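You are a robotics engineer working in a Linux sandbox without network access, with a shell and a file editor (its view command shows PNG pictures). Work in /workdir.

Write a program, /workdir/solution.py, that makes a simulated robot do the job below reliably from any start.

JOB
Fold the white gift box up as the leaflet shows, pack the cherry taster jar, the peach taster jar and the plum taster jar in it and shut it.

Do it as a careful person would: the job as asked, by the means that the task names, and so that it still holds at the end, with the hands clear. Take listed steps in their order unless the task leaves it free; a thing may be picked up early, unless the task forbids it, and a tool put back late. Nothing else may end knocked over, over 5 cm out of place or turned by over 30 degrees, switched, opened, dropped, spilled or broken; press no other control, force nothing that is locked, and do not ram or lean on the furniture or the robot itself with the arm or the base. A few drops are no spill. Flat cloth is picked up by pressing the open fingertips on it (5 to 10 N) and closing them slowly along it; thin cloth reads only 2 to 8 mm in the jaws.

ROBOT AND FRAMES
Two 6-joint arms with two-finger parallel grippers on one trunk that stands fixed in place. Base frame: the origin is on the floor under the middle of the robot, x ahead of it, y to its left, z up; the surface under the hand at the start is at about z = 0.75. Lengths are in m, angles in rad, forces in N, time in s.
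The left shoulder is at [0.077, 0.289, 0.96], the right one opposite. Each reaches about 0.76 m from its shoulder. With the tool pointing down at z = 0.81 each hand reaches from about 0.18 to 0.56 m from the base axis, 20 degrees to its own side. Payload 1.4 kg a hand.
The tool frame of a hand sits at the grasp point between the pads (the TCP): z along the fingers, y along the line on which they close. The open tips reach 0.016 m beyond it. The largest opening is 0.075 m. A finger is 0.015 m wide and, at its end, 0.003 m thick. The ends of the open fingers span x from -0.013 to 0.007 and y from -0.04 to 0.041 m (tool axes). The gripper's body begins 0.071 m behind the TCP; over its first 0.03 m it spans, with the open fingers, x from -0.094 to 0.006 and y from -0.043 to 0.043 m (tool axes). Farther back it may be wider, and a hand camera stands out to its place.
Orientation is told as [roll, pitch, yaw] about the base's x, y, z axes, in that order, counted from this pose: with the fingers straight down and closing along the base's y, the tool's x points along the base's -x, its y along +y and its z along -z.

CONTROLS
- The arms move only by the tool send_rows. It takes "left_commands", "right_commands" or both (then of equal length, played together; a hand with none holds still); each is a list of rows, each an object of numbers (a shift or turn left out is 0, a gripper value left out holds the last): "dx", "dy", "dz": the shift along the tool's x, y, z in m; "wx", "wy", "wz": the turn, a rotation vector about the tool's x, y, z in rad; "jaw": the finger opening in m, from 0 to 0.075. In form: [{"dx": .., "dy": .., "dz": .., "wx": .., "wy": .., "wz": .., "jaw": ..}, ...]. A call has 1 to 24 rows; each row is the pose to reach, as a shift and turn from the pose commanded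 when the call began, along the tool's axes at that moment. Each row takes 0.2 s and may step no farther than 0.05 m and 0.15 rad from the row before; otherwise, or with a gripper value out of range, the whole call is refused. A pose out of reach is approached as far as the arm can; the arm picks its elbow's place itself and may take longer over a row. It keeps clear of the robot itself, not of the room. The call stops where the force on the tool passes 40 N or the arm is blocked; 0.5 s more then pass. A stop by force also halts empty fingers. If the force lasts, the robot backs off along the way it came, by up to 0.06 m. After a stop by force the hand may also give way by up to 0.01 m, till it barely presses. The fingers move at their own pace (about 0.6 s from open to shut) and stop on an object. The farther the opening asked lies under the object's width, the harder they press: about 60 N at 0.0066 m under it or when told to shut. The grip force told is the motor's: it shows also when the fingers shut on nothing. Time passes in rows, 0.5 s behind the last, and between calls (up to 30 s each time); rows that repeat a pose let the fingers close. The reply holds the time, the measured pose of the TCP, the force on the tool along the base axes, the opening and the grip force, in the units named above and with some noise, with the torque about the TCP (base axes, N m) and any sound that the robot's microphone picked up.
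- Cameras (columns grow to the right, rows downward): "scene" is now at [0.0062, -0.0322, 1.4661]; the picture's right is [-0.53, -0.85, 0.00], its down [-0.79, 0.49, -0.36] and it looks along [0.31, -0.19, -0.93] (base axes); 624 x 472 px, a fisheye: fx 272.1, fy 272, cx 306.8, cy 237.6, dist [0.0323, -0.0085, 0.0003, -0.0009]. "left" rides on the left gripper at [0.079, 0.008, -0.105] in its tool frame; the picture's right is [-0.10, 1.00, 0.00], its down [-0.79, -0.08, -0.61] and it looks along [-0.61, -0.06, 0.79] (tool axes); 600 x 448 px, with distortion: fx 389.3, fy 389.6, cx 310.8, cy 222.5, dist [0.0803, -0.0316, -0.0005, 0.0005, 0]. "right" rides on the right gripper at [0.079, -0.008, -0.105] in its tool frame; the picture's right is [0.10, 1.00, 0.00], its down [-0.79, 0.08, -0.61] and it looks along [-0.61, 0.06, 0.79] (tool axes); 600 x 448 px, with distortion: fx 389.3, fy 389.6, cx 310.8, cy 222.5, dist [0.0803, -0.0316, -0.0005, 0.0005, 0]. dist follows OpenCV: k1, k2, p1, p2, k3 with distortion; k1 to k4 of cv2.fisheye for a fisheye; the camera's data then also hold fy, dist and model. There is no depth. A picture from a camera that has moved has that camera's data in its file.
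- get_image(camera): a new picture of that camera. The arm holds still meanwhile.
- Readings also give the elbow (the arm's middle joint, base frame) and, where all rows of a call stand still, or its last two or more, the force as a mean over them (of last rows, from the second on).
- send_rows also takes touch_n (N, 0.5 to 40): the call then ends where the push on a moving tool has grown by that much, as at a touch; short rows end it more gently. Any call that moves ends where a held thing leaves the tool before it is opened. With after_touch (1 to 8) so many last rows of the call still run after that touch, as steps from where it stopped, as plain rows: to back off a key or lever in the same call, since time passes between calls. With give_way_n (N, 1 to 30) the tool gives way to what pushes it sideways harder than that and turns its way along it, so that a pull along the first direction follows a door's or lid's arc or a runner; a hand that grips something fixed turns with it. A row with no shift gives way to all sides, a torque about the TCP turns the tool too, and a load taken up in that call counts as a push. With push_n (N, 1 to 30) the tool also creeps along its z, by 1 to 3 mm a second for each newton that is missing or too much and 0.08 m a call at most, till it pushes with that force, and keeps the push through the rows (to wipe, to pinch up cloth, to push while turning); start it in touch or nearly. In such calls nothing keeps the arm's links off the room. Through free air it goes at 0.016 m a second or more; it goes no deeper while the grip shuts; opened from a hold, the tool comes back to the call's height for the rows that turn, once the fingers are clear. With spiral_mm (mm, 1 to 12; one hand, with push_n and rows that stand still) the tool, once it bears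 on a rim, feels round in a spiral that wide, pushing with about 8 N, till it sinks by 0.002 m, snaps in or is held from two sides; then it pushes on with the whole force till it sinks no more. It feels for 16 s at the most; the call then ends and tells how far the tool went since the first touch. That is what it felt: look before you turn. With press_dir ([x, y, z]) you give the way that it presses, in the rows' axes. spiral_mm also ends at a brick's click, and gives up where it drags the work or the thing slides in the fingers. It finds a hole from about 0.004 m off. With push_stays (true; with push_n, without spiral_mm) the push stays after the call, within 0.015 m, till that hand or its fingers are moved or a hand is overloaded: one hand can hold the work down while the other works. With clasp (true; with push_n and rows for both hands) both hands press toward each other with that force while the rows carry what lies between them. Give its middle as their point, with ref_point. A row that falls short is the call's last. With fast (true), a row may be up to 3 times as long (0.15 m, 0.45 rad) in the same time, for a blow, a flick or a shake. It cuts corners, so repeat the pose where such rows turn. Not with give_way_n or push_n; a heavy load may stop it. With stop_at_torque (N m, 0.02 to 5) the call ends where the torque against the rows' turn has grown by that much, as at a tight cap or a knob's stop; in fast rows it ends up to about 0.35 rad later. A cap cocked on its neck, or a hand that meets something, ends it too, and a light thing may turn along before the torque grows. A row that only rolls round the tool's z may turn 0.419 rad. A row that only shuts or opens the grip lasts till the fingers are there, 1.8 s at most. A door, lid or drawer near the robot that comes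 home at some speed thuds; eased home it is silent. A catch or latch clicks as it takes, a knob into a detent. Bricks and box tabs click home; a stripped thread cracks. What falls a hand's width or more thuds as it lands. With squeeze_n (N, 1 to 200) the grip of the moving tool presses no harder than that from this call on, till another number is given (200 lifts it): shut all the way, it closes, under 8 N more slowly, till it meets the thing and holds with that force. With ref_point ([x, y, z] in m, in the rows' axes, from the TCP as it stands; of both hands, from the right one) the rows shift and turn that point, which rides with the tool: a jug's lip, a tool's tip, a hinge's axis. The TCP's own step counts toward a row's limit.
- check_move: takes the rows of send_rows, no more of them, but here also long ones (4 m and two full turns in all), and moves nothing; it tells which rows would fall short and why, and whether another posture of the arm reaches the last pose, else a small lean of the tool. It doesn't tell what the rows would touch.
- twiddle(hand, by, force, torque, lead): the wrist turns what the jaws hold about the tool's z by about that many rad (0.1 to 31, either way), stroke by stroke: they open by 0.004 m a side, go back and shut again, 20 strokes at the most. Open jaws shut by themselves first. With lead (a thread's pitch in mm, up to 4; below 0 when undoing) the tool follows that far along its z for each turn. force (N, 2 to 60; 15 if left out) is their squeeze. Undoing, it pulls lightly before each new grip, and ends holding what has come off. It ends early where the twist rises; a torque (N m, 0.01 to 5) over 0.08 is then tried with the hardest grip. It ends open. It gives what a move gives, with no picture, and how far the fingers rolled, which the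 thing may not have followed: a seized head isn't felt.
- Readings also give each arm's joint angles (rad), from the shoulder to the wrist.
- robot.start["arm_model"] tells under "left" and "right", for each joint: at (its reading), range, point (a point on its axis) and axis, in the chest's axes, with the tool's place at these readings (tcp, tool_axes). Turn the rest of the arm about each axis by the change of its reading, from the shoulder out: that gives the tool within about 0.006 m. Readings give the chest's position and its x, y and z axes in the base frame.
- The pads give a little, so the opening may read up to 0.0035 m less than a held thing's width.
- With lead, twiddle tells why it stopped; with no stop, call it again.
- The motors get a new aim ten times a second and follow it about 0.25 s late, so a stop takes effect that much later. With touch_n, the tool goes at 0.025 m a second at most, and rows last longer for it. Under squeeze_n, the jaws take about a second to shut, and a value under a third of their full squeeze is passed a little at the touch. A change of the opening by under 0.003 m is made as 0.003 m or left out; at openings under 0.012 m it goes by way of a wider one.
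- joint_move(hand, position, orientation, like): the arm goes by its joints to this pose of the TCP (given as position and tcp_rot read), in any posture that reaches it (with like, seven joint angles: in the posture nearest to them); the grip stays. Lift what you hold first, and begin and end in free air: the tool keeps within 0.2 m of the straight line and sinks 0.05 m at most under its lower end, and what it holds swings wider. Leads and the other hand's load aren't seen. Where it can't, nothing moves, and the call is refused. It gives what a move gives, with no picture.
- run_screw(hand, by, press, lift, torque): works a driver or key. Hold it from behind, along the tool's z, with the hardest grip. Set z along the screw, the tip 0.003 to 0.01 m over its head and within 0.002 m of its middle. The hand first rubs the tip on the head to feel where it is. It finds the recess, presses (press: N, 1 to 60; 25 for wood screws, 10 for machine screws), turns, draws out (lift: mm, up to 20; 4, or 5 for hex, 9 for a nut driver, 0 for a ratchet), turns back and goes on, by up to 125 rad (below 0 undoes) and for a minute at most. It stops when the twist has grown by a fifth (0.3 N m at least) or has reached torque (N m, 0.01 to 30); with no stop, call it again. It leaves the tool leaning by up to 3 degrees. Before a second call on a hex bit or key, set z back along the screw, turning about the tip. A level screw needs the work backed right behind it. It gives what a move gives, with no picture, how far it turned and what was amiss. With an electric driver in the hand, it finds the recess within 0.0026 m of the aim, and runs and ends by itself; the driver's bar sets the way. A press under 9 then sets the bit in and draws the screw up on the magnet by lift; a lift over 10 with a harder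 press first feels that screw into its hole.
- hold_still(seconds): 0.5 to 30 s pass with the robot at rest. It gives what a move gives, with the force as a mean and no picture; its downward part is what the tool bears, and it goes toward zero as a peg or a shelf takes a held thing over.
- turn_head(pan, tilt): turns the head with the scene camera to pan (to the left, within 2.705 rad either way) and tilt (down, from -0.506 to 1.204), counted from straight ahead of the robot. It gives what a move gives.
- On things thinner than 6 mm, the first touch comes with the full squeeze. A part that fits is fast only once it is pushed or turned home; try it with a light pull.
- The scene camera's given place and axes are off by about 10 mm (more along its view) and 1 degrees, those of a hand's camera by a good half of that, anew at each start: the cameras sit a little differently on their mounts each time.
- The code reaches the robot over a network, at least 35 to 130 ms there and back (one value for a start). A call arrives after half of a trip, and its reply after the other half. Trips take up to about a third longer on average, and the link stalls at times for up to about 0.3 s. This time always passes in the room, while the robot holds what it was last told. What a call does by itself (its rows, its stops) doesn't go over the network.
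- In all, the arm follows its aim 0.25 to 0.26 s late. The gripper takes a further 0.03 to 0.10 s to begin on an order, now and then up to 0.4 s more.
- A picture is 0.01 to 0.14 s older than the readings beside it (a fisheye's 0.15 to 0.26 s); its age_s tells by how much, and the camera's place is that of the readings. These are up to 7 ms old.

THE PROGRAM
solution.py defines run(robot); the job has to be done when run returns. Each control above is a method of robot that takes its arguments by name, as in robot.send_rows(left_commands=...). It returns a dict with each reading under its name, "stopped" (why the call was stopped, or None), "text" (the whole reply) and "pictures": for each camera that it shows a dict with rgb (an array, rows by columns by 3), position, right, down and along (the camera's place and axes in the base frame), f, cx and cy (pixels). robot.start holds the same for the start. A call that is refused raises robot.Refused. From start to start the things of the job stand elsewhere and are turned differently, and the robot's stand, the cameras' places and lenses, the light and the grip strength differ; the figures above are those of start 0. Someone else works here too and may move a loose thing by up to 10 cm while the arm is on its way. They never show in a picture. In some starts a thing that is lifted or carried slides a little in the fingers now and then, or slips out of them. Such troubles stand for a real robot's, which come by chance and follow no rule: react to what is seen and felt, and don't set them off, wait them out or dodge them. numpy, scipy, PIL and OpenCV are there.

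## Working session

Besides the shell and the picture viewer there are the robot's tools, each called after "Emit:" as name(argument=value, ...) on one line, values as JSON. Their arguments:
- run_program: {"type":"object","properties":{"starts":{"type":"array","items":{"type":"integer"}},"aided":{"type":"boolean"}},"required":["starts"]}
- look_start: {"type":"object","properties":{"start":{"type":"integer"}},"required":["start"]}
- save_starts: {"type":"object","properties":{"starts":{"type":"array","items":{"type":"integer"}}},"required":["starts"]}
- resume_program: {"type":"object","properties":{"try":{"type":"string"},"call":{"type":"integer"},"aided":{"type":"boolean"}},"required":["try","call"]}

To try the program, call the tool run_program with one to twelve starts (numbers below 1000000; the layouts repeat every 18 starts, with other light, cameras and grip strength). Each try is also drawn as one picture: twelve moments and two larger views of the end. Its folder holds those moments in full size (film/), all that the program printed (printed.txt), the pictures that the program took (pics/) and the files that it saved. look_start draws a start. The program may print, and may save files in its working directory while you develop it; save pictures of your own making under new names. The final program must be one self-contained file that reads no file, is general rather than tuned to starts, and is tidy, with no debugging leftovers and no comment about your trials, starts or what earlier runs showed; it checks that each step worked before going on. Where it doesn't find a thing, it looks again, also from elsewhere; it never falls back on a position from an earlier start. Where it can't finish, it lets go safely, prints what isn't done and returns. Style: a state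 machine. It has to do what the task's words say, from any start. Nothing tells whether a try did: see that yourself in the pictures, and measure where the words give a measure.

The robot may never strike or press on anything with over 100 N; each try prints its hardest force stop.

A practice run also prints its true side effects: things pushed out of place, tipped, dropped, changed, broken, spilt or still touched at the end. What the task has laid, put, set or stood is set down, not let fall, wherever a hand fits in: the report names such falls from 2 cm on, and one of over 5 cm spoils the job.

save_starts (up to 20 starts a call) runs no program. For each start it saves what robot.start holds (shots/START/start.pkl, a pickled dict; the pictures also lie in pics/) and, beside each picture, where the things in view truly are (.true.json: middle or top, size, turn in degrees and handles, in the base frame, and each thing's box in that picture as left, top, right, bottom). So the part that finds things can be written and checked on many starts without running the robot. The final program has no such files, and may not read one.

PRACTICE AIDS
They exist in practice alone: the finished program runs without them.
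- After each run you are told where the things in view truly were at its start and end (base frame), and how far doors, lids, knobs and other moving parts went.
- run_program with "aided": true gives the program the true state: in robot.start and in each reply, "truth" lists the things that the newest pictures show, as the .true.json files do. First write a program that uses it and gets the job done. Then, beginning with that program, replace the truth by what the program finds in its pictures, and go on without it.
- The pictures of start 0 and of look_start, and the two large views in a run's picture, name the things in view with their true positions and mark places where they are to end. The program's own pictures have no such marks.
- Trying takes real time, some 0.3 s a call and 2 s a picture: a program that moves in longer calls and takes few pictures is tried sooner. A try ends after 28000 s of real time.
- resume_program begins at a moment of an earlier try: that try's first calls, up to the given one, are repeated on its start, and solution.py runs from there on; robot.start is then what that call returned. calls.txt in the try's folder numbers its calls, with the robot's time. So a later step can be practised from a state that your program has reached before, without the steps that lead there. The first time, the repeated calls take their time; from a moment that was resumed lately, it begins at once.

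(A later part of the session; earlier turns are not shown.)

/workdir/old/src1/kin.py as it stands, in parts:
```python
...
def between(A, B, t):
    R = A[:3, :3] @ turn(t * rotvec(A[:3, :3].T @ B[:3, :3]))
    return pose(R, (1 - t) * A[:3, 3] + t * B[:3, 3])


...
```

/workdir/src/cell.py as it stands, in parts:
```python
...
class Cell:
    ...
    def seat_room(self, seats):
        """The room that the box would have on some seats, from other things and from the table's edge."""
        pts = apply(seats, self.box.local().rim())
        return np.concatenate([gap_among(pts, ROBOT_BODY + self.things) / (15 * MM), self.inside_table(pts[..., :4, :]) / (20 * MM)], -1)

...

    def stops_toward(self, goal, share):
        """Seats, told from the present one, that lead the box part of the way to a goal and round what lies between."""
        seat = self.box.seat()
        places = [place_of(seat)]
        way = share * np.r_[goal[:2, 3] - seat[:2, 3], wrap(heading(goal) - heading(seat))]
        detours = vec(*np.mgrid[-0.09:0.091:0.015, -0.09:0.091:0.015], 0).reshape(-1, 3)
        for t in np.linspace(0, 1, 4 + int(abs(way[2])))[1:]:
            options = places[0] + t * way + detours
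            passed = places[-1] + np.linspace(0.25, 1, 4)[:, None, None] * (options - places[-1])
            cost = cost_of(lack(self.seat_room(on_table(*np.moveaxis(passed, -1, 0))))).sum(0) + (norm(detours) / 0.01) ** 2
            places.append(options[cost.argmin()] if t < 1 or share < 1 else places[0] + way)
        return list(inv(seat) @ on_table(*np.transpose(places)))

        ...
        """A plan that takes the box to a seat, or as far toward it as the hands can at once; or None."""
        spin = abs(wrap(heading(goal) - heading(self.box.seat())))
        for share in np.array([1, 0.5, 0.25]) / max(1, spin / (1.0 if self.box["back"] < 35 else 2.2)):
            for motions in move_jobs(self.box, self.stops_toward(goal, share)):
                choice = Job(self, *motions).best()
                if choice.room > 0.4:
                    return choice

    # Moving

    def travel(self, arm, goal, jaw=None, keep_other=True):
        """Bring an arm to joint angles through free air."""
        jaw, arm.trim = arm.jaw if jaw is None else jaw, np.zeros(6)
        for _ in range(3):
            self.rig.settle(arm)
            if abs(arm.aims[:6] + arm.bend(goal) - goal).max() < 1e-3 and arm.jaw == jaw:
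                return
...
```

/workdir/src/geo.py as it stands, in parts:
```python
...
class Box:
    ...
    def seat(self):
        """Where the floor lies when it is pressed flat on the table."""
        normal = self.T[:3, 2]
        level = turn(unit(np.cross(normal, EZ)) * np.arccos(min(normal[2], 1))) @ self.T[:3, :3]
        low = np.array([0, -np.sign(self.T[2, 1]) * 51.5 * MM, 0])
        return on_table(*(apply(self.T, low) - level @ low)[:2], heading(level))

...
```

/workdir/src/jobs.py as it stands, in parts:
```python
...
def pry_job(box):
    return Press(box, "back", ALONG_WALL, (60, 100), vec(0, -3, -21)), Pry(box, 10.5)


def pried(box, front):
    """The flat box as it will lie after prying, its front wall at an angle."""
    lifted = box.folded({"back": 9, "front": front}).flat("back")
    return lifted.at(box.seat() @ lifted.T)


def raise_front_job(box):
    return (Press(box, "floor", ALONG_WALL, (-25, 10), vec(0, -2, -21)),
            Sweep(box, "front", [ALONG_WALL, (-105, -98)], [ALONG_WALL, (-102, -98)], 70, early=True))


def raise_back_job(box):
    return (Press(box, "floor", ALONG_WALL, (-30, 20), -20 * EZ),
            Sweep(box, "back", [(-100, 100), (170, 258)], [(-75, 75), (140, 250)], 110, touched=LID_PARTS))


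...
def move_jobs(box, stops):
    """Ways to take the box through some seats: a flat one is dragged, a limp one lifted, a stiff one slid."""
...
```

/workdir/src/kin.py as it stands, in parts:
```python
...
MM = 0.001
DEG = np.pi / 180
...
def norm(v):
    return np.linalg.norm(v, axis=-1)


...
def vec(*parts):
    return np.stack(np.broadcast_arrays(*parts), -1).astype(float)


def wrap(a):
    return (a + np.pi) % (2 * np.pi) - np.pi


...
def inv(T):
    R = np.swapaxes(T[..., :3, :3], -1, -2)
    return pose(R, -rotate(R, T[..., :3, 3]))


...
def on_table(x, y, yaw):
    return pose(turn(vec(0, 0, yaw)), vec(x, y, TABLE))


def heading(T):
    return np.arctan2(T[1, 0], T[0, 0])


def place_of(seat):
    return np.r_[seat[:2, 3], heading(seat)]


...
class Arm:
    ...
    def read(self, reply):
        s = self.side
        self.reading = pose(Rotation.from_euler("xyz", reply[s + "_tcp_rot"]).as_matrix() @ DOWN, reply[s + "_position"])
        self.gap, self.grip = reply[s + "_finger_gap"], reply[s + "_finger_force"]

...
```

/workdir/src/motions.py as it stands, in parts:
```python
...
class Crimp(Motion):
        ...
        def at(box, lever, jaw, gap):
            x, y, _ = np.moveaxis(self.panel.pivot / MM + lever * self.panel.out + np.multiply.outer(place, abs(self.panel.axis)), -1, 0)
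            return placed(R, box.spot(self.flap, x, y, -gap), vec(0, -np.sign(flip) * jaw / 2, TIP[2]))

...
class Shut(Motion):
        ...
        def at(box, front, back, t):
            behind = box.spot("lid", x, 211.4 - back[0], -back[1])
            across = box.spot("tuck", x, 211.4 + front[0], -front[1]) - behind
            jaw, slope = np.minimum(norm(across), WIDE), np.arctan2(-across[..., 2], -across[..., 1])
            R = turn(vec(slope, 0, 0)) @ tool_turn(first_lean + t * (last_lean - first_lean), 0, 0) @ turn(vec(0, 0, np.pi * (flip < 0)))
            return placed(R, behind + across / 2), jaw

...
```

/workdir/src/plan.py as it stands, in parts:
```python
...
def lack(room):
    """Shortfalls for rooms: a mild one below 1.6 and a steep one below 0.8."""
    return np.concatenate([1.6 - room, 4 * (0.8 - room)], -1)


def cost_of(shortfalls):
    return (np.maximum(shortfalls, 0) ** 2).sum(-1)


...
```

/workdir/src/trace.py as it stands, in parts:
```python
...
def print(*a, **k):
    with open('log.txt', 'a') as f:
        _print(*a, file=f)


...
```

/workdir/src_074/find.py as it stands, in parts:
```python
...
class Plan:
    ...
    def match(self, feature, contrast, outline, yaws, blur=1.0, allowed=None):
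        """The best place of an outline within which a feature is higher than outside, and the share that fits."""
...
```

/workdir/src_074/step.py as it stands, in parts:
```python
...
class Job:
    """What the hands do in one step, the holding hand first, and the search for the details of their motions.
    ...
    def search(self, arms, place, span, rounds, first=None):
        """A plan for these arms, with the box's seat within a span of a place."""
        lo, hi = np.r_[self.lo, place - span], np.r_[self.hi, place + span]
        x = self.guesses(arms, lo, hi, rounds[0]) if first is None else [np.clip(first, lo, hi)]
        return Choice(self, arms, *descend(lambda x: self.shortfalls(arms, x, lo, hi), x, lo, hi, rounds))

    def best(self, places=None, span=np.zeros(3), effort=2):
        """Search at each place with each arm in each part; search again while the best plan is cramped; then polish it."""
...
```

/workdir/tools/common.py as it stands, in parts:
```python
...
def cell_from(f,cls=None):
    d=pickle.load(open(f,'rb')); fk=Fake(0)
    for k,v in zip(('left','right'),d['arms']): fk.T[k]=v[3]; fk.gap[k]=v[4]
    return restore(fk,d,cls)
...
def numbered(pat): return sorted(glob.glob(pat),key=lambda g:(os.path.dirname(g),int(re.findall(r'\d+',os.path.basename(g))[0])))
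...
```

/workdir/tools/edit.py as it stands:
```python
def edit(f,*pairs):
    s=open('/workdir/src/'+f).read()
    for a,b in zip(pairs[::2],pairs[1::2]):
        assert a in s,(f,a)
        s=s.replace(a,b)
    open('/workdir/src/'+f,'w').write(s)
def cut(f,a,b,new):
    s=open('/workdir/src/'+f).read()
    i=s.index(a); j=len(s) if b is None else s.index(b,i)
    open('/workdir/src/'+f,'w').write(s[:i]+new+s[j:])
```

```bash
cd /workdir; mkdir -p /tmp/w; cat > tools/flatmap.py <<'EOF'
exec(open('/workdir/tools/common.py').read())
run=sys.argv[1]
c=cell_from(numbered(f'/workdir/runs/{run}/cp*.pkl')[0])
print(run,place_of(c.box.seat())/[1,1,DEG], 'tray',place_of(c.tray.seat)/[1,1,DEG])
box=c.box
for yaw in range(-180,180,20):
    out=[]
    c.box=box.at(on_table(.39,.15,yaw*DEG))
    for name,m in (('pry',pry_job(c.box)),('front',raise_front_job(pried(c.box,0))),('back',raise_back_job(pried(c.box,38)))):
        ch=Job(c,*m).best([(.39,.15,yaw*DEG)],np.array([.12,.16,0.02]),effort=0)
        out.append('%s %s %4.0f %5.2f (%.2f %.2f)'%(name,ch.arms[0].side[0],ch.cost,ch.room,*ch.x[-3:-1]))
    print('%5d'%yaw,' | '.join(out),flush=True)
EOF
export OMP_NUM_THREADS=1; (python3 tools/flatmap.py 075_start28 > /tmp/w/a.txt 2>&1 &) ; python3 tools/flatmap.py 074_start4 > /tmp/w/b.txt 2>&1; sleep 5; cat /tmp/w/a.txt /tmp/w/b.txt
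```

```text
075_start28 [  0.353   0.257 -77.968] tray [ 0.506 -0.096  7.5  ]
 -180 pry r  138 -0.36 (0.39 0.25) | front r  658 -0.52 (0.38 0.16) | back l    6  1.58 (0.40 0.31)
 -160 pry r  252 -0.42 (0.38 0.24) | front r  671 -2.63 (0.36 0.22) | back l    6  1.56 (0.40 0.31)
 -140 pry r  372 -1.74 (0.35 0.24) | front l  502 -1.53 (0.47 0.26) | back l   48 -0.28 (0.37 0.30)
 -120 pry r  268 -1.48 (0.32 0.22) | front l   52  0.33 (0.47 0.23) | back l  122 -0.18 (0.33 0.25)
 -100 pry l   47  0.43 (0.35 0.21) | front l   46  0.06 (0.43 0.25) | back l   10  0.61 (0.37 0.22)
  -80 pry l   13  0.71 (0.34 0.21) | front l   25  0.45 (0.43 0.26) | back l   28  0.31 (0.34 0.19)
  -60 pry l   11  0.51 (0.33 0.23) | front l   11  0.75 (0.42 0.26) | back r  441 -2.07 (0.32 0.20)
  -40 pry l   95 -0.71 (0.36 0.21) | front l    4  0.96 (0.43 0.22) | back r  611 -2.44 (0.35 0.17)
  -20 pry l   67 -0.87 (0.40 0.18) | front l    3  0.90 (0.40 0.19) | back r  437 -2.60 (0.38 0.16)
    0 pry l    0  1.16 (0.41 0.17) | front l    2  0.99 (0.41 0.17) | back r  362 -2.85 (0.39 0.14)
   20 pry l    0  1.60 (0.40 0.15) | front l    3  0.88 (0.40 0.22) | back r  251 -0.93 (0.39 0.13)
   40 pry l    1  1.38 (0.40 0.18) | front l    6  0.78 (0.40 0.23) | back r  140 -0.23 (0.39 0.14)
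   60 pry l  368 -0.63 (0.40 0.16) | front l  355 -1.08 (0.43 0.28) | back l   78 -0.20 (0.46 0.21)
   80 pry r  693 -2.38 (0.42 0.20) | front l  551 -1.07 (0.43 0.23) | back l  197 -0.36 (0.43 0.21)
  100 pry r  572 -1.93 (0.42 0.24) | front l  936 -1.21 (0.44 0.26) | back l   10  0.78 (0.47 0.28)
  120 pry r  218 -0.95 (0.41 0.24) | front l  999 -1.19 (0.41 0.24) | back l    4  1.58 (0.44 0.26)
  140 pry r   26  0.13 (0.39 0.21) | front l  831 -1.04 (0.38 0.20) | back l    2  1.41 (0.40 0.23)
  160 pry r   77 -0.60 (0.38 0.24) | front r  291 -1.49 (0.37 0.15) | back l   45 -0.07 (0.43 0.28)
074_start4 [  0.404   0.201 -82.9  ] tray [  0.402  -0.256 -25.   ]
 -180 pry r    0  1.60 (0.41 0.17) | front r   51 -0.20 (0.39 0.15) | back l    7  0.61 (0.46 0.17)
 -160 pry r    0  1.37 (0.41 0.17) | front r   11  0.38 (0.39 0.16) | back l    1  1.49 (0.40 0.17)
 -140 pry r   31  0.46 (0.38 0.12) | front r    5  0.76 (0.42 0.12) | back l    1  1.34 (0.40 0.20)
 -120 pry r  188 -0.31 (0.35 0.18) | front l   10  0.78 (0.46 0.12) | back l  106 -0.12 (0.38 0.14)
 -100 pry r   10  0.65 (0.36 0.07) | front l    5  1.01 (0.48 0.15) | back l   31  0.17 (0.36 0.10)
  -80 pry l    5  0.79 (0.35 0.14) | front l    4  0.90 (0.47 0.16) | back r   39 -0.25 (0.34 0.10)
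  -60 pry l    2  0.72 (0.38 0.12) | front l    3  0.97 (0.43 0.16) | back r   59 -0.59 (0.36 0.09)
  -40 pry l   29 -0.29 (0.40 0.15) | front l    3  0.79 (0.40 0.12) | back r   43 -0.10 (0.38 0.05)
  -20 pry l    1  0.90 (0.40 0.10) | front l    2  0.93 (0.40 0.15) | back r   85 -0.45 (0.39 0.02)
    0 pry l    0  1.41 (0.41 0.14) | front l    2  0.94 (0.41 0.15) | back r   18  0.57 (0.40 0.01)
   20 pry l    0  1.60 (0.40 0.15) | front l    2  0.95 (0.40 0.15) | back r   27  0.46 (0.39 0.07)
   40 pry l    0  1.59 (0.40 0.14) | front l    3  0.79 (0.40 0.14) | back r   18  0.47 (0.49 0.05)
   60 pry l   28 -0.08 (0.42 0.05) | front l  157 -0.46 (0.43 0.10) | back r    7  0.75 (0.44 0.08)
   80 pry r  634 -2.39 (0.42 0.20) | front l  300 -0.69 (0.44 0.12) | back r   77 -0.49 (0.44 0.10)
  100 pry r  315 -1.86 (0.43 0.10) | front r  465 -1.32 (0.44 0.10) | back l   36 -0.05 (0.49 0.14)
  120 pry r   16  0.05 (0.43 0.06) | front r   35  0.32 (0.43 0.06) | back l    1  1.55 (0.44 0.15)
  140 pry r    0  1.35 (0.40 0.13) | front r   15  0.55 (0.39 0.08) | back l    1  1.11 (0.40 0.18)
  160 pry r    0  1.60 (0.40 0.16) | front r   10  0.54 (0.39 0.11) | back l    0  1.59 (0.40 0.16)
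```

```bash
cd /workdir; for r in "073 1" "073 2" "073 3" "073 11" "074 3" "074 4" "074 8" "074 12" "075 18" "075 24" "075 27"; do echo "== $r"; W=170 python3 tools/log.py $r | awk '/fold right front ear/{exit} {print}' | grep -E " P | cal " | sed -e 's/lift floor off table/pry/; s/ wall//; s/ cpu [0-9]*//; s/^[0-9]* P //' | tr '\n' ';' | cut -c1-1100; echo; done
```

```text
== 073 1
125 cal .6045215202809591  box(.374 .203 .750 y-102 t0) |  (388 210 y-102 t0) {'cherry': array([ .402, -.257,  .754]), 'peach': array([ .338, -.209,  .754]), 'plum': arra;pry: l 96 .01 -> (.41 .17 7);pry: l 19 -.06 -> (.41 .17 7);pry: l 70 -.69 -> (.41 .17 7);pry: l 15 .27 -> (.41 .17 7);pry: l 2 .77;raise front: l 3 .83;raise back: r 551 -3.20 -> (.39 .07 31);raise back: l 448 -1.09 -> (.41 .11 43);raise back: l 335 -1.22 -> (.41 .17 -177);raise back: l 581 -1.56 -> (.40 .05 22);raise back: r 77 -1.02 -> (.39 .06 27);raise back: r 10 .28 -> (.39 .07 30);raise back: r 5 .67;crease front: l 2 1.43;crease front: l 1 1.44;crease back: l 986 -2.72 -> (.47 .08 61);crease back: r 761 -2.28 -> (.42 .21 -2);crease back: l 1 1.04;

== 073 2
109 cal .8277398271897988  box(.382 .168 .750 y-64 t0) |  (389 171 y-64 t0) {'cherry': array([ .373, -.25 ,  .754]), 'peach': array([ .447, -.22 ,  .754]), 'plum': array(;pry: l 7 .50 -> (.41 .16 5);pry: l 22 -.15 -> (.41 .17 6);pry: l 2 .67;raise front: l 2 .86;raise back: l 368 -1.22 -> (.40 .08 32);raise back: r 7 .67;crease front: l 0 1.54;crease back: r 662 -2.92 -> (.49 .08 62);crease back: r 364 -1.38 -> (.44 .17 -8);crease back: l 1 1.12;

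== 073 3
119 cal .5631062562953624  box(.396 .143 .750 y-56 t0) |  (393 142 y-56 t0) {'cherry': array([ .543, -.189,  .754]), 'peach': array([ .464, -.181,  .754]), 'plum': array(;pry: l 10 .31 -> (.41 .14 2);pry: l 38 -.49 -> (.41 .13 1);pry: l 1 .69;raise front: l 2 .85;raise back: l 301 -.95 -> (.41 .03 24);raise back: r 18 .35 -> (.38 .18 -130);raise back: r 129 -1.07 -> (.42 .24 145);raise back: r 125 -1.42 -> (.39 .03 28);raise back: r 130 -.66 -> (.39 .01 30);raise back: r 2 1.05;crease front: l 20 1.23;crease back: r 63 -.61 -> (.48 .12 61);crease back: r 1 1.34;

== 073 11
126 cal .7397770793066629  box(.347 .168 .750 y-64 t0) |  (340 170 y-64 t0) {'cherry': array([ .506, -.138,  .754]), 'peach': array([ .427, -.132,  .754]), 'plum': array(;pry: l 3 .72;pry: l 3 .72;raise front: l 1 1.50;raise back: l 479 -1.05 -> (.39 .07 29);raise back: r 376 -2.85 -> (.40 .06 24);raise front: l 1 1.60;raise back: r 116 -.89 -> (.40 .06 30);raise back: r 36 .01 -> (.39 .05 31);raise back: r 3 .81;crease front: l 0 1.51;crease front: l 0 1.53;crease back: r 148 -1.33 -> (.41 .18 1);crease back: l 2 .75;

== 074 3
119 cal  box(.396 .143 .750 y-56 t0) |  (393 142 y-56 t0);pry: l 8 .72 -> (.39 .16 -143);pry: r 2 1.41 -> (.39 .05 26);pry: l 9 .69 -> (.36 .14 -131);pry: r 1 1.33 -> (.40 .05 24);pry: r 1 1.37 -> (.40 .05 24);pry: l 2 1.42;raise front: l 10 .67;raise back: r 1 1.39 -> (.40 .03 24);raise back: r 1 1.34;crease front: l 22 1.35;crease back: l 6 .60 -> (.42 .15 -9);crease back: l 3 .60;

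== 074 4
124 cal  box(.404 .201 .750 y-83 t0) |  (408 200 y-83 t0);pry: r 3 1.23 -> (.40 .07 32);pry: r 2 1.29 -> (.40 .04 24);pry: r 1 1.42 -> (.40 .04 23);pry: r 1 1.40 -> (.40 .04 25);pry: l 0 1.60;pry: l 0 1.57;raise front: l 0 1.60;raise back: r 1 1.08;crease front: l 3 1.58;crease front: l 0 1.56;crease back: l 1 1.38 -> (.45 .10 -13);crease back: l 1 1.18;

== 074 8
120 cal  box(.368 .221 .750 y-66 t0) |  (363 217 y-66 t0);pry: r 11 .69 -> (.40 .11 33);pry: r 5 .80 -> (.39 .11 31);pry: r 11 .60 -> (.38 .10 35);pry: l 6 1.48;raise front: l 13 .61;raise back: r 11 .79;crease front: l 0 1.49 -> (.40 .07 22);crease front: l 0 1.57;crease back: l 0 1.54 -> (.45 .11 -13);crease back: l 0 1.41;

== 074 12
129 cal  box(.474 .139 .750 y-50 t0) |  (473 141 y-50 t0);pry: r 2 1.29 -> (.40 .07 24);pry: r 2 1.25 -> (.39 .07 27);pry: r 2 1.25 -> (.39 .07 26);pry: r 2 1.21 -> (.39 .07 29);pry: r 4 .74 -> (.41 .06 18);pry: l 0 1.51;raise front: l 3 .88;raise back: r 5 .78;crease front: l 0 1.59;crease back: l 0 1.42 -> (.45 .11 -15);crease back: l 0 1.30;

== 075 18
127 cal  box(.441 .143 .750 y48 t0) |  (439 144 y48 t0);pry: r 2 1.37 -> (.40 .07 29);pry: l 0 1.51;raise front: l 6 .77;raise back: r 1 1.37;crease front: l 0 1.46;crease back: l 2 1.52 -> (.45 .11 -9);crease back: l 0 1.35;

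== 075 24
135 cal  box(.403 .168 .750 y-138 t0) |  (406 162 y-138 t0);pry: r 3 .78 -> (.40 .08 -152);pry: r 8 .63;raise front: r 8 .74;raise back: l 2 1.29;crease front: r 1 1.19;crease back: r 1 1.41 -> (.49 .06 -155);crease back: r 0 1.38;

== 075 27
149 cal  box(.410 .168 .750 y-101 t0) |  (397 162 y-102 t0);pry: l 11 .81 -> (.40 .12 17);pry: r 9 .80 -> (.39 .11 27);pry: r 5 1.02 -> (.39 .11 31);pry: r 3 1.09 -> (.39 .11 32);pry: l 11 .77 -> (.41 .18 140);pry: r 5 1.17 -> (.40 .18 143);pry: r 2 1.24 -> (.40 .17 144);pry: r 1 1.39 -> (.39 .17 147);pry: r 25 1.25;raise front: l 11 .78 -> (.39 .09 26);raise front: l 11 .89 -> (.39 .18 30);raise front: l 3 1.39 -> (.40 .19 35);raise front: l 4 .83 -> (.39 .20 34);raise front: l 0 1.31;raise back: r 3 1.01 -> (.40 .05 29);raise back: r 1 1.17;crease front: l 0 1.57;crease back: l 2 1.45 -> (.46 .11 -8);crease back: l 0 1.50;
```

```bash
cd /workdir; cp -r src src_075; cat src/trace.py | head -120; cat tools/edit.py
```

```text
import traceback
CPU = time.process_time
_locate, _stays, ME, _print = locate, stays, [], print


def print(*a, **k):
    with open('log.txt', 'a') as f:
        _print(*a, file=f)


def locate(shapes, expected, spread, others=(), anywhere=False):
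    t, c = CPU(), ME[0]
    r = _locate(shapes, expected, spread, others, anywhere)
    c.keep('look', shapes, expected=(expected.T, expected.angles), spread=spread, others=[b.angles for b in others], lost=anywhere, got=(r.box.T, r.box.angles))
    state_text(c.rig.reply)
    s = ''
    if 'box' in TRUE:
        tb = true_box(); d = (r.box.angles - tb.angles) / DEG
        s = 'ERR %.0f %.0f y%.1f ' % (*(r.box.T[:2, 3] - tb.T[:2, 3]) * 1000, wrap(heading(r.box.T) - heading(tb.T)) / DEG) + ' '.join('%s%+d' % (short(p.name), v) for p, v in zip(PANELS, d) if abs(v) > 4)
    c.say('look%d sh%.2f' % (len(shapes), r.share), box_text(r.box), s, 'cpu %.0f' % (CPU() - t))
    return r


def stays(shapes, box):
    r, c = _stays(shapes, box), ME[0]
    if not r:
        c.say('ALARM', box_text(box).split('box')[1], '| true', state_text(c.rig.reply))
        c.keep('moved', shapes, expected=(box.T, box.angles))
    return r


class Traced(Packer):
    LIMIT = 2700
    STOP = None
    crashes = 0

    def __init__(self, robot):
        Packer.__init__(self, robot)
        ME[:] = [self]
        rig = self.rig
        def take(reply):
            Rig.take(rig, reply)
            extra = [l for l in reply['text'].split('\n') if l and not l.startswith(('stops so', 'left_', 'right_', 'clock', 'chest', 'head', 'left joints', 'right joints'))]
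            if extra or reply['stopped']:
                self.say('TEXT n%d' % rig.robot.n, ' '.join(extra)[:420], *(['F', reply['left_ft_force'], reply['right_ft_force']] if reply['stopped'] else []), *([reply['left_joint angles'], reply['right_joint angles']] if 'would meet' in reply['text'] else []))
            return reply
        rig.take = take

    def clock(self):
        return self.rig.reply['clock']

    def say(self, *a):
        print('%d' % self.clock(), *a)

    def run(self, state=State.SURVEY):
        Packer.run(self, state)
        self.say('END', self.left(), state_text(self.rig.reply), 'cpu %d' % CPU())
        _print('END %d' % self.clock(), self.left()[:2], 'troubles', self.counts['troubles'], 'crashes', self.crashes)

    def advance(self, state):
        if self.clock() > self.LIMIT or self.crashes > 2 or (self.STOP and self.STOP(self)):
            return State.END
        if state is State.PLAN:
            checkpoint(self, clicked=[s.title for s in self.clicked])
        self.say('--', state.name, 'n%d' % self.rig.robot.n, (self.step.title if state is State.FOLD else self.wanted if 'JAR' in state.name else ''))
        try:
            return Packer.advance(self, state)
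        except Exception:
            print(traceback.format_exc()); self.crashes += 1
            return State.RECOVER

    def on_calibrate(self):
        r = Packer.on_calibrate(self)
        self.say('cal', box_text(self.box), '|', state_text(self.rig.reply))
        return r

    def on_plan(self):
        t = CPU()
        r = Packer.on_plan(self)
        if r is not State.FINISH:
            ch = self.choice
            self.say('plan %s: %s cost %.0f room %.2f cpu %d' % (self.wanted or self.step.title, ch.arms[0].side[0], ch.cost, ch.room, CPU() - t),
                     '-> (%.2f %.2f %d)' % (*ch.seat[:2, 3], heading(ch.seat) / DEG) if r is State.RESEAT else '')
        return r

    def keep(self, tag, shapes, **more):
        sights = [(dict(s.sight.view.__dict__, rgb=cv2.imencode('.jpg', s.sight.view.rgb, [1, 97])[1]), s.sight.T, zlib.compress((s.sight.hidden > 0).tobytes())) for s in shapes]
        cams = [next(getattr(k, 'side', 'scene') for k, p in self.palettes.items() if p is s.palette) for s in shapes]
        pickle.dump(dict(sights=sights, cams=cams, true=dict(TRUE), table=self.table, **more), open('%s%d.pkl' % (tag, self.rig.robot.n), 'wb'))

    def perform(self, choice):
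        self.say('do', '+'.join(type(m).__name__ for m in choice.job.motions), choice.arms[0].side[0], ' '.join('%.2f' % v if abs(v) < 10 else '%d' % v for v in choice.x))
        rig, seat = self.rig, self.box.seat()
        def noted(motions, **pace):
            r = Rig.move_together(rig, motions, **pace)
            if len(motions) > 1 or 'speed' in pace:
                note(rig, '   .', list(motions)[-1], seat)
            return r
        rig.move_together = noted
        try:
            Packer.perform(self, choice)
        finally:
            del rig.move_together

    def see_jar(self, sight, around, span, least=0.45):
        score, foot = find_jar(sight, self.wanted, self.level_at(around), span)
        r = Packer.see_jar(self, sight, around, span, least)
        true = [t['centre'] for n, t in TRUE.items() if isinstance(n, str) and self.wanted in n and 'centre' in t]
        self.say('jar %s %.2f' % (self.wanted, score), (self.jars[self.wanted] if r else foot).round(3), 'true', true)
        return r
def edit(f,*pairs):
    s=open('/workdir/src/'+f).read()
    for a,b in zip(pairs[::2],pairs[1::2]):
        assert a in s,(f,a)
        s=s.replace(a,b)
    open('/workdir/src/'+f,'w').write(s)
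def cut(f,a,b,new):
    s=open('/workdir/src/'+f).read()
    i=s.index(a); j=len(s) if b is None else s.index(b,i)
    open('/workdir/src/'+f,'w').write(s[:i]+new+s[j:])
```

```bash
cd /workdir; cat > /tmp/w/ed.py <<'EOF'
exec(open('/workdir/tools/edit.py').read())
cut('cell.py','    def stops_toward(','    # Moving','''    def path_to(self, goal):
        """Places, close behind one another, that lead the box to a seat and round what lies between."""
        start = place_of(self.box.seat())
        way = np.r_[goal[:2, 3] - start[:2], wrap(heading(goal) - start[2])]
        detours = vec(*np.mgrid[-10:11, -10:11] * 15 * MM, 0).reshape(-1, 3)
        places = start + np.linspace(0, 1, 25)[:, None, None] * way + detours
        bends, totals = (norm(detours[:, None] - detours) / (10 * MM)) ** 2, [1e9 * norm(detours)]
        for options in places[1:]:
            cost = 3 * cost_of(lack(self.seat_room(on_table(*options.T)))) + (norm(detours) / (30 * MM)) ** 2
            totals.append((totals[-1] + bends).min(1) + cost)
        chosen = [norm(detours).argmin()]
        for total in totals[-2::-1]:
            chosen.insert(0, (total + bends[chosen[0]]).argmin())
        return places[np.arange(len(places)), chosen]

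    def plan_move(self, goal):
        """A plan that takes the box to a seat, or as far toward it as the hands can at once; or None."""
        seat, path = self.box.seat(), self.path_to(goal)
        spin, least = abs(path[-1, 2] - path[0, 2]), min(0.4, self.seat_room(seat).min() - 0.1)
        for share in np.array([1, 0.5, 0.25]) / max(1, spin / (1.0 if self.box["back"] < 35 else 2.2)):
            stops = path[np.linspace(0, share * (len(path) - 1), 4 + int(share * spin)).round().astype(int)]
            passed = stops[:-1] + np.linspace(0, 1, 8)[:, None, None] * np.diff(stops, axis=0)
            if self.seat_room(on_table(*passed.reshape(-1, 3).T)).min() > least:
                for motions in move_jobs(self.box, list(inv(seat) @ on_table(*stops.T))):
                    choice = Job(self, *motions).best()
                    if choice.room > 0.4:
                        return choice

''')
EOF
python3 /tmp/w/ed.py
cat > tools/paths.py <<'EOF'
# dense room of the box paths at all reseats of some runs
exec(open('/workdir/tools/common.py').read())
for run in sys.argv[1:]:
    lines=open(f'/workdir/runs/{run}/log.txt').read().split('\n'); n=None
    for l in lines:
        m=re.match(r'\d+ -- PLAN n(\d+)',l)
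        if m: n=int(m[1])
        m=re.search(r'plan (.*?):.*-> \((\S+) (\S+) (\S+)\)',l)
        if not m: continue
        f=[g for g in glob.glob(f'/workdir/runs/{run}/cp*.pkl') if abs(int(re.findall(r'\d+',os.path.basename(g))[0])-n)<1]
        if not f: continue
        c=cell_from(f[0]); c.wanted=None; goal=on_table(float(m[2]),float(m[3]),float(m[4])*DEG)
        t=time.time(); path=c.path_to(goal); t=time.time()-t
        spin=abs(path[-1,2]-path[0,2]); out=[]
        for share in np.array([1, 0.5, 0.25]) / max(1, spin / (1.0 if c.box["back"] < 35 else 2.2)):
            stops = path[np.linspace(0, share * (len(path) - 1), 4 + int(share * spin)).round().astype(int)]
            passed = stops[:-1] + np.linspace(0, 1, 8)[:, None, None] * np.diff(stops, axis=0)
            out.append('%.1f'%c.seat_room(on_table(*passed.reshape(-1, 3).T)).min())
        straight=np.linspace(path[0],path[-1],25); r=c.seat_room(on_table(*path.T)).min(1)
        if r.min()<1 or norm(path-straight).max()>0.02: print(run,n,m[1][:18],(path[0]/[1,1,DEG]).round(2),'->',m[2],m[3],m[4],'straight %.1f'%c.seat_room(on_table(*straight.T)).min(),'path %.1f (%.1f..%.1f)'%(r.min(),r[0],r[-1]),'detour %.0f'%(1000*norm(path-straight).max()),out,'%.1fs'%t,flush=True)
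EOF
export OMP_NUM_THREADS=1; python3 tools/paths.py 075_start28 075_start27 074_start8 074_start12 074_start4 074_start3 075_start18 075_start24 2>&1 | cut -c1-200
```

```text
075_start28 79 lift the floor off [  0.43   0.27 -87.71] -> 0.40 0.22 143 straight -1.3 path 0.6 (0.6..1.1) detour 75 ['0.6', '0.6', '0.6'] 0.5s
075_start28 94 lift the floor off [   0.42    0.29 -131.34] -> 0.39 0.23 145 straight -0.7 path 1.0 (2.4..1.2) detour 60 ['1.0', '1.1', '1.5'] 0.4s
075_start28 108 lift the floor off [   0.42    0.35 -148.38] -> 0.42 0.21 -34 straight -0.2 path 0.9 (3.5..1.5) detour 21 ['1.7', '2.4', '3.5'] 0.6s
075_start28 123 lift the floor off [   0.35    0.32 -123.27] -> 0.39 0.17 32 straight -0.3 path 1.2 (1.8..1.5) detour 30 ['1.7', '1.8', '1.8'] 0.4s
075_start28 137 lift the floor off [  0.33   0.33 -92.36] -> 0.39 0.18 27 straight -1.0 path 1.0 (2.7..1.3) detour 30 ['1.4', '1.8', '2.3'] 0.6s
075_start28 151 lift the floor off [  0.36   0.27 -43.64] -> 0.40 0.18 22 straight -0.3 path 0.8 (0.8..1.6) detour 30 ['0.8', '0.8', '0.8'] 0.4s
075_start28 165 lift the floor off [ 0.39  0.2  -2.81] -> 0.40 0.17 19 straight 0.5 path 0.5 (0.5..1.4) detour 15 ['0.5', '0.5', '0.5'] 0.5s
075_start28 228 raise the back wal [0.39 0.18 8.81] -> 0.39 0.08 30 straight 0.3 path 0.3 (0.3..1.3) detour 15 ['0.3', '0.3', '0.3'] 0.4s
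075_start28 312 fold the right fro [ 0.47  0.13 -4.57] -> 0.33 0.04 -71 straight -1.1 path -0.2 (1.8..0.7) detour 192 ['-1.3', '0.9', '0.8'] 0.4s
075_start28 717 fold the tuck [  0.37   0.03 -88.15] -> 0.40 0.11 -126 straight 0.4 path 0.8 (0.8..1.6) detour 15 ['0.8', '0.8', '0.8'] 0.4s
075_start28 791 crease the left wi [   0.41    0.11 -125.07] -> 0.36 0.06 -116 straight 0.9 path 0.9 (0.9..1.8) detour 15 ['0.9', '0.9', '0.9'] 0.5s
075_start28 791 crease the left wi [   0.41    0.11 -125.07] -> 0.36 0.05 -113 straight 0.7 path 0.9 (0.9..1.5) detour 15 ['0.9', '0.9', '0.9'] 0.3s
075_start27 58 lift the floor off [   0.41    0.17 -101.2 ] -> 0.40 0.12 17 straight -0.7 path 0.2 (0.8..1.0) detour 87 ['0.3', '0.8', '0.8'] 0.6s
075_start27 72 lift the floor off [  0.39   0.2  -71.12] -> 0.39 0.11 27 straight -0.7 path -0.7 (-0.7..1.0) detour 54 ['-0.7', '-0.7', '-0.7'] 0.4s
075_start27 87 lift the floor off [  0.38   0.21 -39.45] -> 0.39 0.11 31 straight -0.9 path -0.9 (-0.9..1.1) detour 30 ['-0.9', '-0.9', '-0.9'] 0.6s
075_start27 103 lift the floor off [ 0.41  0.15 -6.73] -> 0.39 0.11 32 straight 0.9 path 1.0 (1.0..1.2) detour 21 ['1.0', '1.0', '1.0'] 0.4s
075_start27 117 lift the floor off [ 0.37  0.12 22.79] -> 0.41 0.18 140 straight -2.8 path -0.0 (-0.0..1.4) detour 101 ['-0.0', '-0.0', '-0.0'] 0.5s
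075_start27 133 lift the floor off [ 0.42  0.16 51.89] -> 0.40 0.18 143 straight -1.5 path -0.3 (1.1..1.7) detour 87 ['-0.1', '0.4', '0.4'] 0.4s
075_start27 149 lift the floor off [ 0.45  0.22 92.89] -> 0.40 0.17 144 straight -0.7 path -0.2 (-0.2..1.3) detour 54 ['-0.5', '-0.2', '-0.2'] 0.5s
075_start27 168 lift the floor off [  0.4    0.19 124.15] -> 0.39 0.17 147 straight -0.8 path -0.8 (-0.8..1.4) detour 42 ['-0.8', '-0.8', '-0.8'] 0.4s
075_start27 198 raise the front wa [  0.38   0.17 141.35] -> 0.39 0.09 26 straight -3.1 path 0.2 (0.2..1.0) detour 121 ['0.2', '0.2', '0.2'] 0.6s
075_start27 212 raise the front wa [  0.42   0.2  120.19] -> 0.39 0.18 30 straight -1.7 path -0.7 (-0.7..1.5) detour 67 ['-0.7', '-0.7', '-0.7'] 0.4s
075_start27 226 raise the front wa [  0.46   0.2  103.29] -> 0.40 0.19 35 straight -0.4 path -0.4 (-0.4..1.8) detour 47 ['-0.4', '-0.4', '-0.4'] 0.7s
075_start27 246 raise the front wa [ 0.44  0.15 61.89] -> 0.39 0.20 34 straight 0.8 path 0.8 (0.8..1.3) detour 15 ['0.8', '0.8', '0.8'] 0.5s
075_start27 361 fold the right fro [ 0.46  0.1  -7.77] -> 0.39 0.20 -84 straight -0.8 path 0.8 (1.9..0.9) detour 76 ['-0.2', '0.8', '1.5'] 0.6s
075_start27 410 fold the left fron [  0.39   0.2  -82.5 ] -> 0.39 0.08 -103 straight 0.0 path 0.7 (0.7..1.1) detour 21 ['0.7', '0.7', '0.7'] 0.7s
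075_start27 447 fold the left back [   0.38    0.08 -103.06] -> 0.32 0.10 -79 straight 0.7 path 0.7 (1.5..0.7) detour 15 ['0.7', '1.5', '1.4'] 0.6s
075_start27 510 roll the right sid [  0.33   0.1  -79.14] -> 0.34 0.14 -60 straight 0.9 path 0.9 (0.9..1.4) detour 0 ['0.9', '0.9', '0.9'] 0.5s
075_start27 556 roll the left side [  0.34   0.14 -59.76] -> 0.37 0.06 -86 straight 0.8 path 0.8 (2.2..0.8) detour 0 ['0.8', '2.1', '2.2'] 0.6s
075_start27 571 roll the left side [  0.37   0.06 -85.87] -> 0.39 0.13 57 straight 0.3 path 0.7 (0.7..3.9) detour 21 ['0.7', '0.7', '0.7'] 0.5s
075_start27 586 roll the left side [ 0.38  0.12 40.2 ] -> 0.37 0.06 -86 straight 0.1 path 0.8 (2.6..0.8) detour 21 ['0.8', '1.1', '1.3'] 0.9s
075_start27 601 roll the left side [  0.37   0.07 -85.9 ] -> 0.37 0.06 -85 straight 0.8 path 0.8 (1.2..0.8) detour 15 ['0.8', '1.2', '1.2'] 0.6s
075_start27 649 cherry [  0.37   0.06 -85.5 ] -> 0.41 0.04 -124 straight 0.8 path 0.8 (0.8..1.4) detour 15 ['0.8', '0.8', '0.8'] 0.8s
075_start27 812 fold the left wing [   0.4     0.05 -115.58] -> 0.38 0.06 -101 straight 0.8 path 0.8 (1.3..0.8) detour 15 ['0.8', '1.3', '1.3'] 0.5s
075_start27 897 crease the right w [   0.44    0.07 -122.77] -> 0.37 0.11 -126 straight 1.0 path 1.0 (1.0..2.6) detour 0 ['1.0', '1.0', '1.0'] 0.7s
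075_start27 935 crease the left wi [   0.41    0.08 -124.33] -> 0.39 0.04 -120 straight 0.6 path 0.6 (3.0..0.6) detour 15 ['0.6', '1.8', '2.4'] 0.4s
074_start8 52 lift the floor off [  0.37   0.22 -66.31] -> 0.40 0.11 33 straight -0.1 path 0.5 (0.7..0.9) detour 21 ['-0.1', '0.7', '0.7'] 0.8s
074_start8 66 lift the floor off [  0.37   0.16 -27.74] -> 0.39 0.11 31 straight -0.5 path -0.2 (-0.2..1.4) detour 34 ['-0.2', '-0.2', '-0.2'] 0.7s
074_start8 81 lift the floor off [0.36 0.1  2.38] -> 0.38 0.10 35 straight -1.3 path -1.3 (-1.3..0.5) detour 54 ['-1.3', '-1.3', '-1.3'] 1.1s
074_start8 146 crease the front w [ 0.42  0.04 31.52] -> 0.40 0.07 22 straight -0.2 path -0.2 (-0.2..1.6) detour 21 ['-0.2', '-0.2', '-0.2'] 0.5s
074_start8 211 fold the right fro [  0.45   0.11 -12.43] -> 0.33 0.20 -62 straight -0.8 path 1.0 (2.4..1.3) detour 45 ['0.7', '1.2', '1.6'] 0.8s
074_start8 261 fold the left fron [  0.33   0.2  -62.66] -> 0.37 0.09 -105 straight -0.9 path 0.9 (0.9..0.9) detour 34 ['0.6', '0.9', '0.9'] 0.6s
074_start8 301 fold the left back [   0.36    0.09 -105.21] -> 0.34 0.21 123 straight -2.3 path 1.0 (1.3..1.5) detour 60 ['1.1', '1.0', '1.3'] 0.4s
074_start8 375 raise the left sid [  0.35   0.21 127.62] -> 0.37 0.13 -86 straight -1.1 path 0.9 (1.4..1.2) detour 30 ['0.9', '0.9', '0.9'] 1.3s
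074_start8 390 raise the left sid [   0.39    0.18 -169.14] -> 0.37 0.14 -89 straight 1.0 path 1.0 (1.0..1.7) detour 0 ['0.9', '0.9', '0.9'] 0.7s
074_start12 90 lift the floor off [ 0.39  0.1  -4.65] -> 0.39 0.07 26 straight 0.2 path 0.2 (0.2..1.2) detour 15 ['0.2', '0.2', '0.2'] 0.6s
074_start12 104 lift the floor off [0.37 0.09 2.86] -> 0.39 0.07 29 straight -0.6 path -0.6 (-0.6..1.4) detour 30 ['-0.6', '-0.6', '-0.6'] 0.5s
074_start12 119 lift the floor off [ 0.38  0.07 12.14] -> 0.41 0.06 18 straight 0.2 path 0.2 (0.2..1.6) detour 15 ['0.2', '0.2', '0.2'] 0.6s
074_start12 297 fold the left fron [  0.43   0.18 -75.09] -> 0.36 0.13 -108 straight 0.9 path 0.9 (3.3..0.9) detour 15 ['0.9', '1.7', '2.4'] 0.5s
074_start12 910 shut the lid [  0.39   0.02 -95.49] -> 0.39 0.05 -121 straight 0.9 path 0.9 (0.9..2.4) detour 15 ['0.9', '0.9', '0.9'] 0.3s
074_start12 926 shut the lid [  0.39   0.02 -95.02] -> 0.39 0.05 -121 straight 1.0 path 1.0 (1.0..2.4) detour 15 ['1.0', '1.0', '1.0'] 0.3s
074_start4 81 lift the floor off [  0.38   0.08 -14.18] -> 0.40 0.04 23 straight 0.2 path 0.2 (0.2..1.6) detour 15 ['0.2', '0.2', '0.2'] 0.4s
074_start4 96 lift the floor off [0.39 0.05 9.33] -> 0.40 0.04 25 straight 0.8 path 0.8 (0.8..1.6) detour 15 ['0.8', '0.8', '0.8'] 0.6s
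074_start4 214 crease the back wa [ 0.43 -0.01 34.82] -> 0.45 0.10 -13 straight 0.8 path 0.8 (0.8..4.3) detour 0 ['0.8', '0.8', '0.8'] 0.7s
074_start4 297 fold the left fron [  0.4    0.18 -80.17] -> 0.40 0.12 -96 straight 0.8 path 0.8 (3.7..0.8) detour 0 ['0.8', '2.7', '3.6'] 0.4s
074_start3 51 lift the floor off [  0.4    0.14 -55.96] -> 0.39 0.16 -143 straight -0.6 path 1.3 (1.6..1.9) detour 30 ['1.4', '1.3', '1.3'] 0.4s
074_start3 65 lift the floor off [  0.39   0.16 -84.35] -> 0.39 0.05 26 straight 0.0 path 0.0 (0.0..1.2) detour 15 ['0.0', '0.0', '0.0'] 0.5s
074_start3 93 lift the floor off [  0.39   0.12 -66.12] -> 0.40 0.05 24 straight 0.5 path 0.5 (0.5..1.4) detour 0 ['0.5', '0.5', '0.5'] 0.7s
074_start3 107 lift the floor off [  0.39   0.08 -24.74] -> 0.40 0.05 24 straight 0.8 path 0.8 (1.0..1.4) detour 0 ['0.8', '0.8', '0.8'] 0.6s
074_start3 155 raise the back wal [ 0.39  0.04 -5.24] -> 0.40 0.03 24 straight 0.8 path 0.8 (0.9..1.7) detour 0 ['0.8', '0.8', '0.8'] 0.7s
074_start3 203 crease the back wa [ 0.43  0.01 24.71] -> 0.42 0.15 -9 straight -0.1 path 0.1 (0.1..1.0) detour 21 ['0.1', '0.1', '0.1'] 0.4s
074_start3 236 fold the right fro [ 0.43  0.15 -6.66] -> 0.42 0.17 -86 straight 0.7 path 0.7 (0.7..4.4) detour 15 ['0.7', '0.7', '0.7'] 0.6s
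074_start3 286 fold the left fron [  0.43   0.17 -84.24] -> 0.37 0.12 -104 straight 0.9 path 0.9 (4.3..0.9) detour 0 ['0.9', '2.5', '3.4'] 0.4s
074_start3 413 roll the left side [  0.37   0.1  -72.59] -> 0.40 0.00 -77 straight 0.8 path 0.8 (4.6..0.8) detour 0 ['0.8', '4.1', '4.6'] 0.4s
075_start18 267 fold the left fron [  0.39   0.14 -63.63] -> 0.40 0.13 -96 straight 1.0 path 1.0 (1.8..1.0) detour 15 ['1.0', '1.5', '1.8'] 0.7s
```

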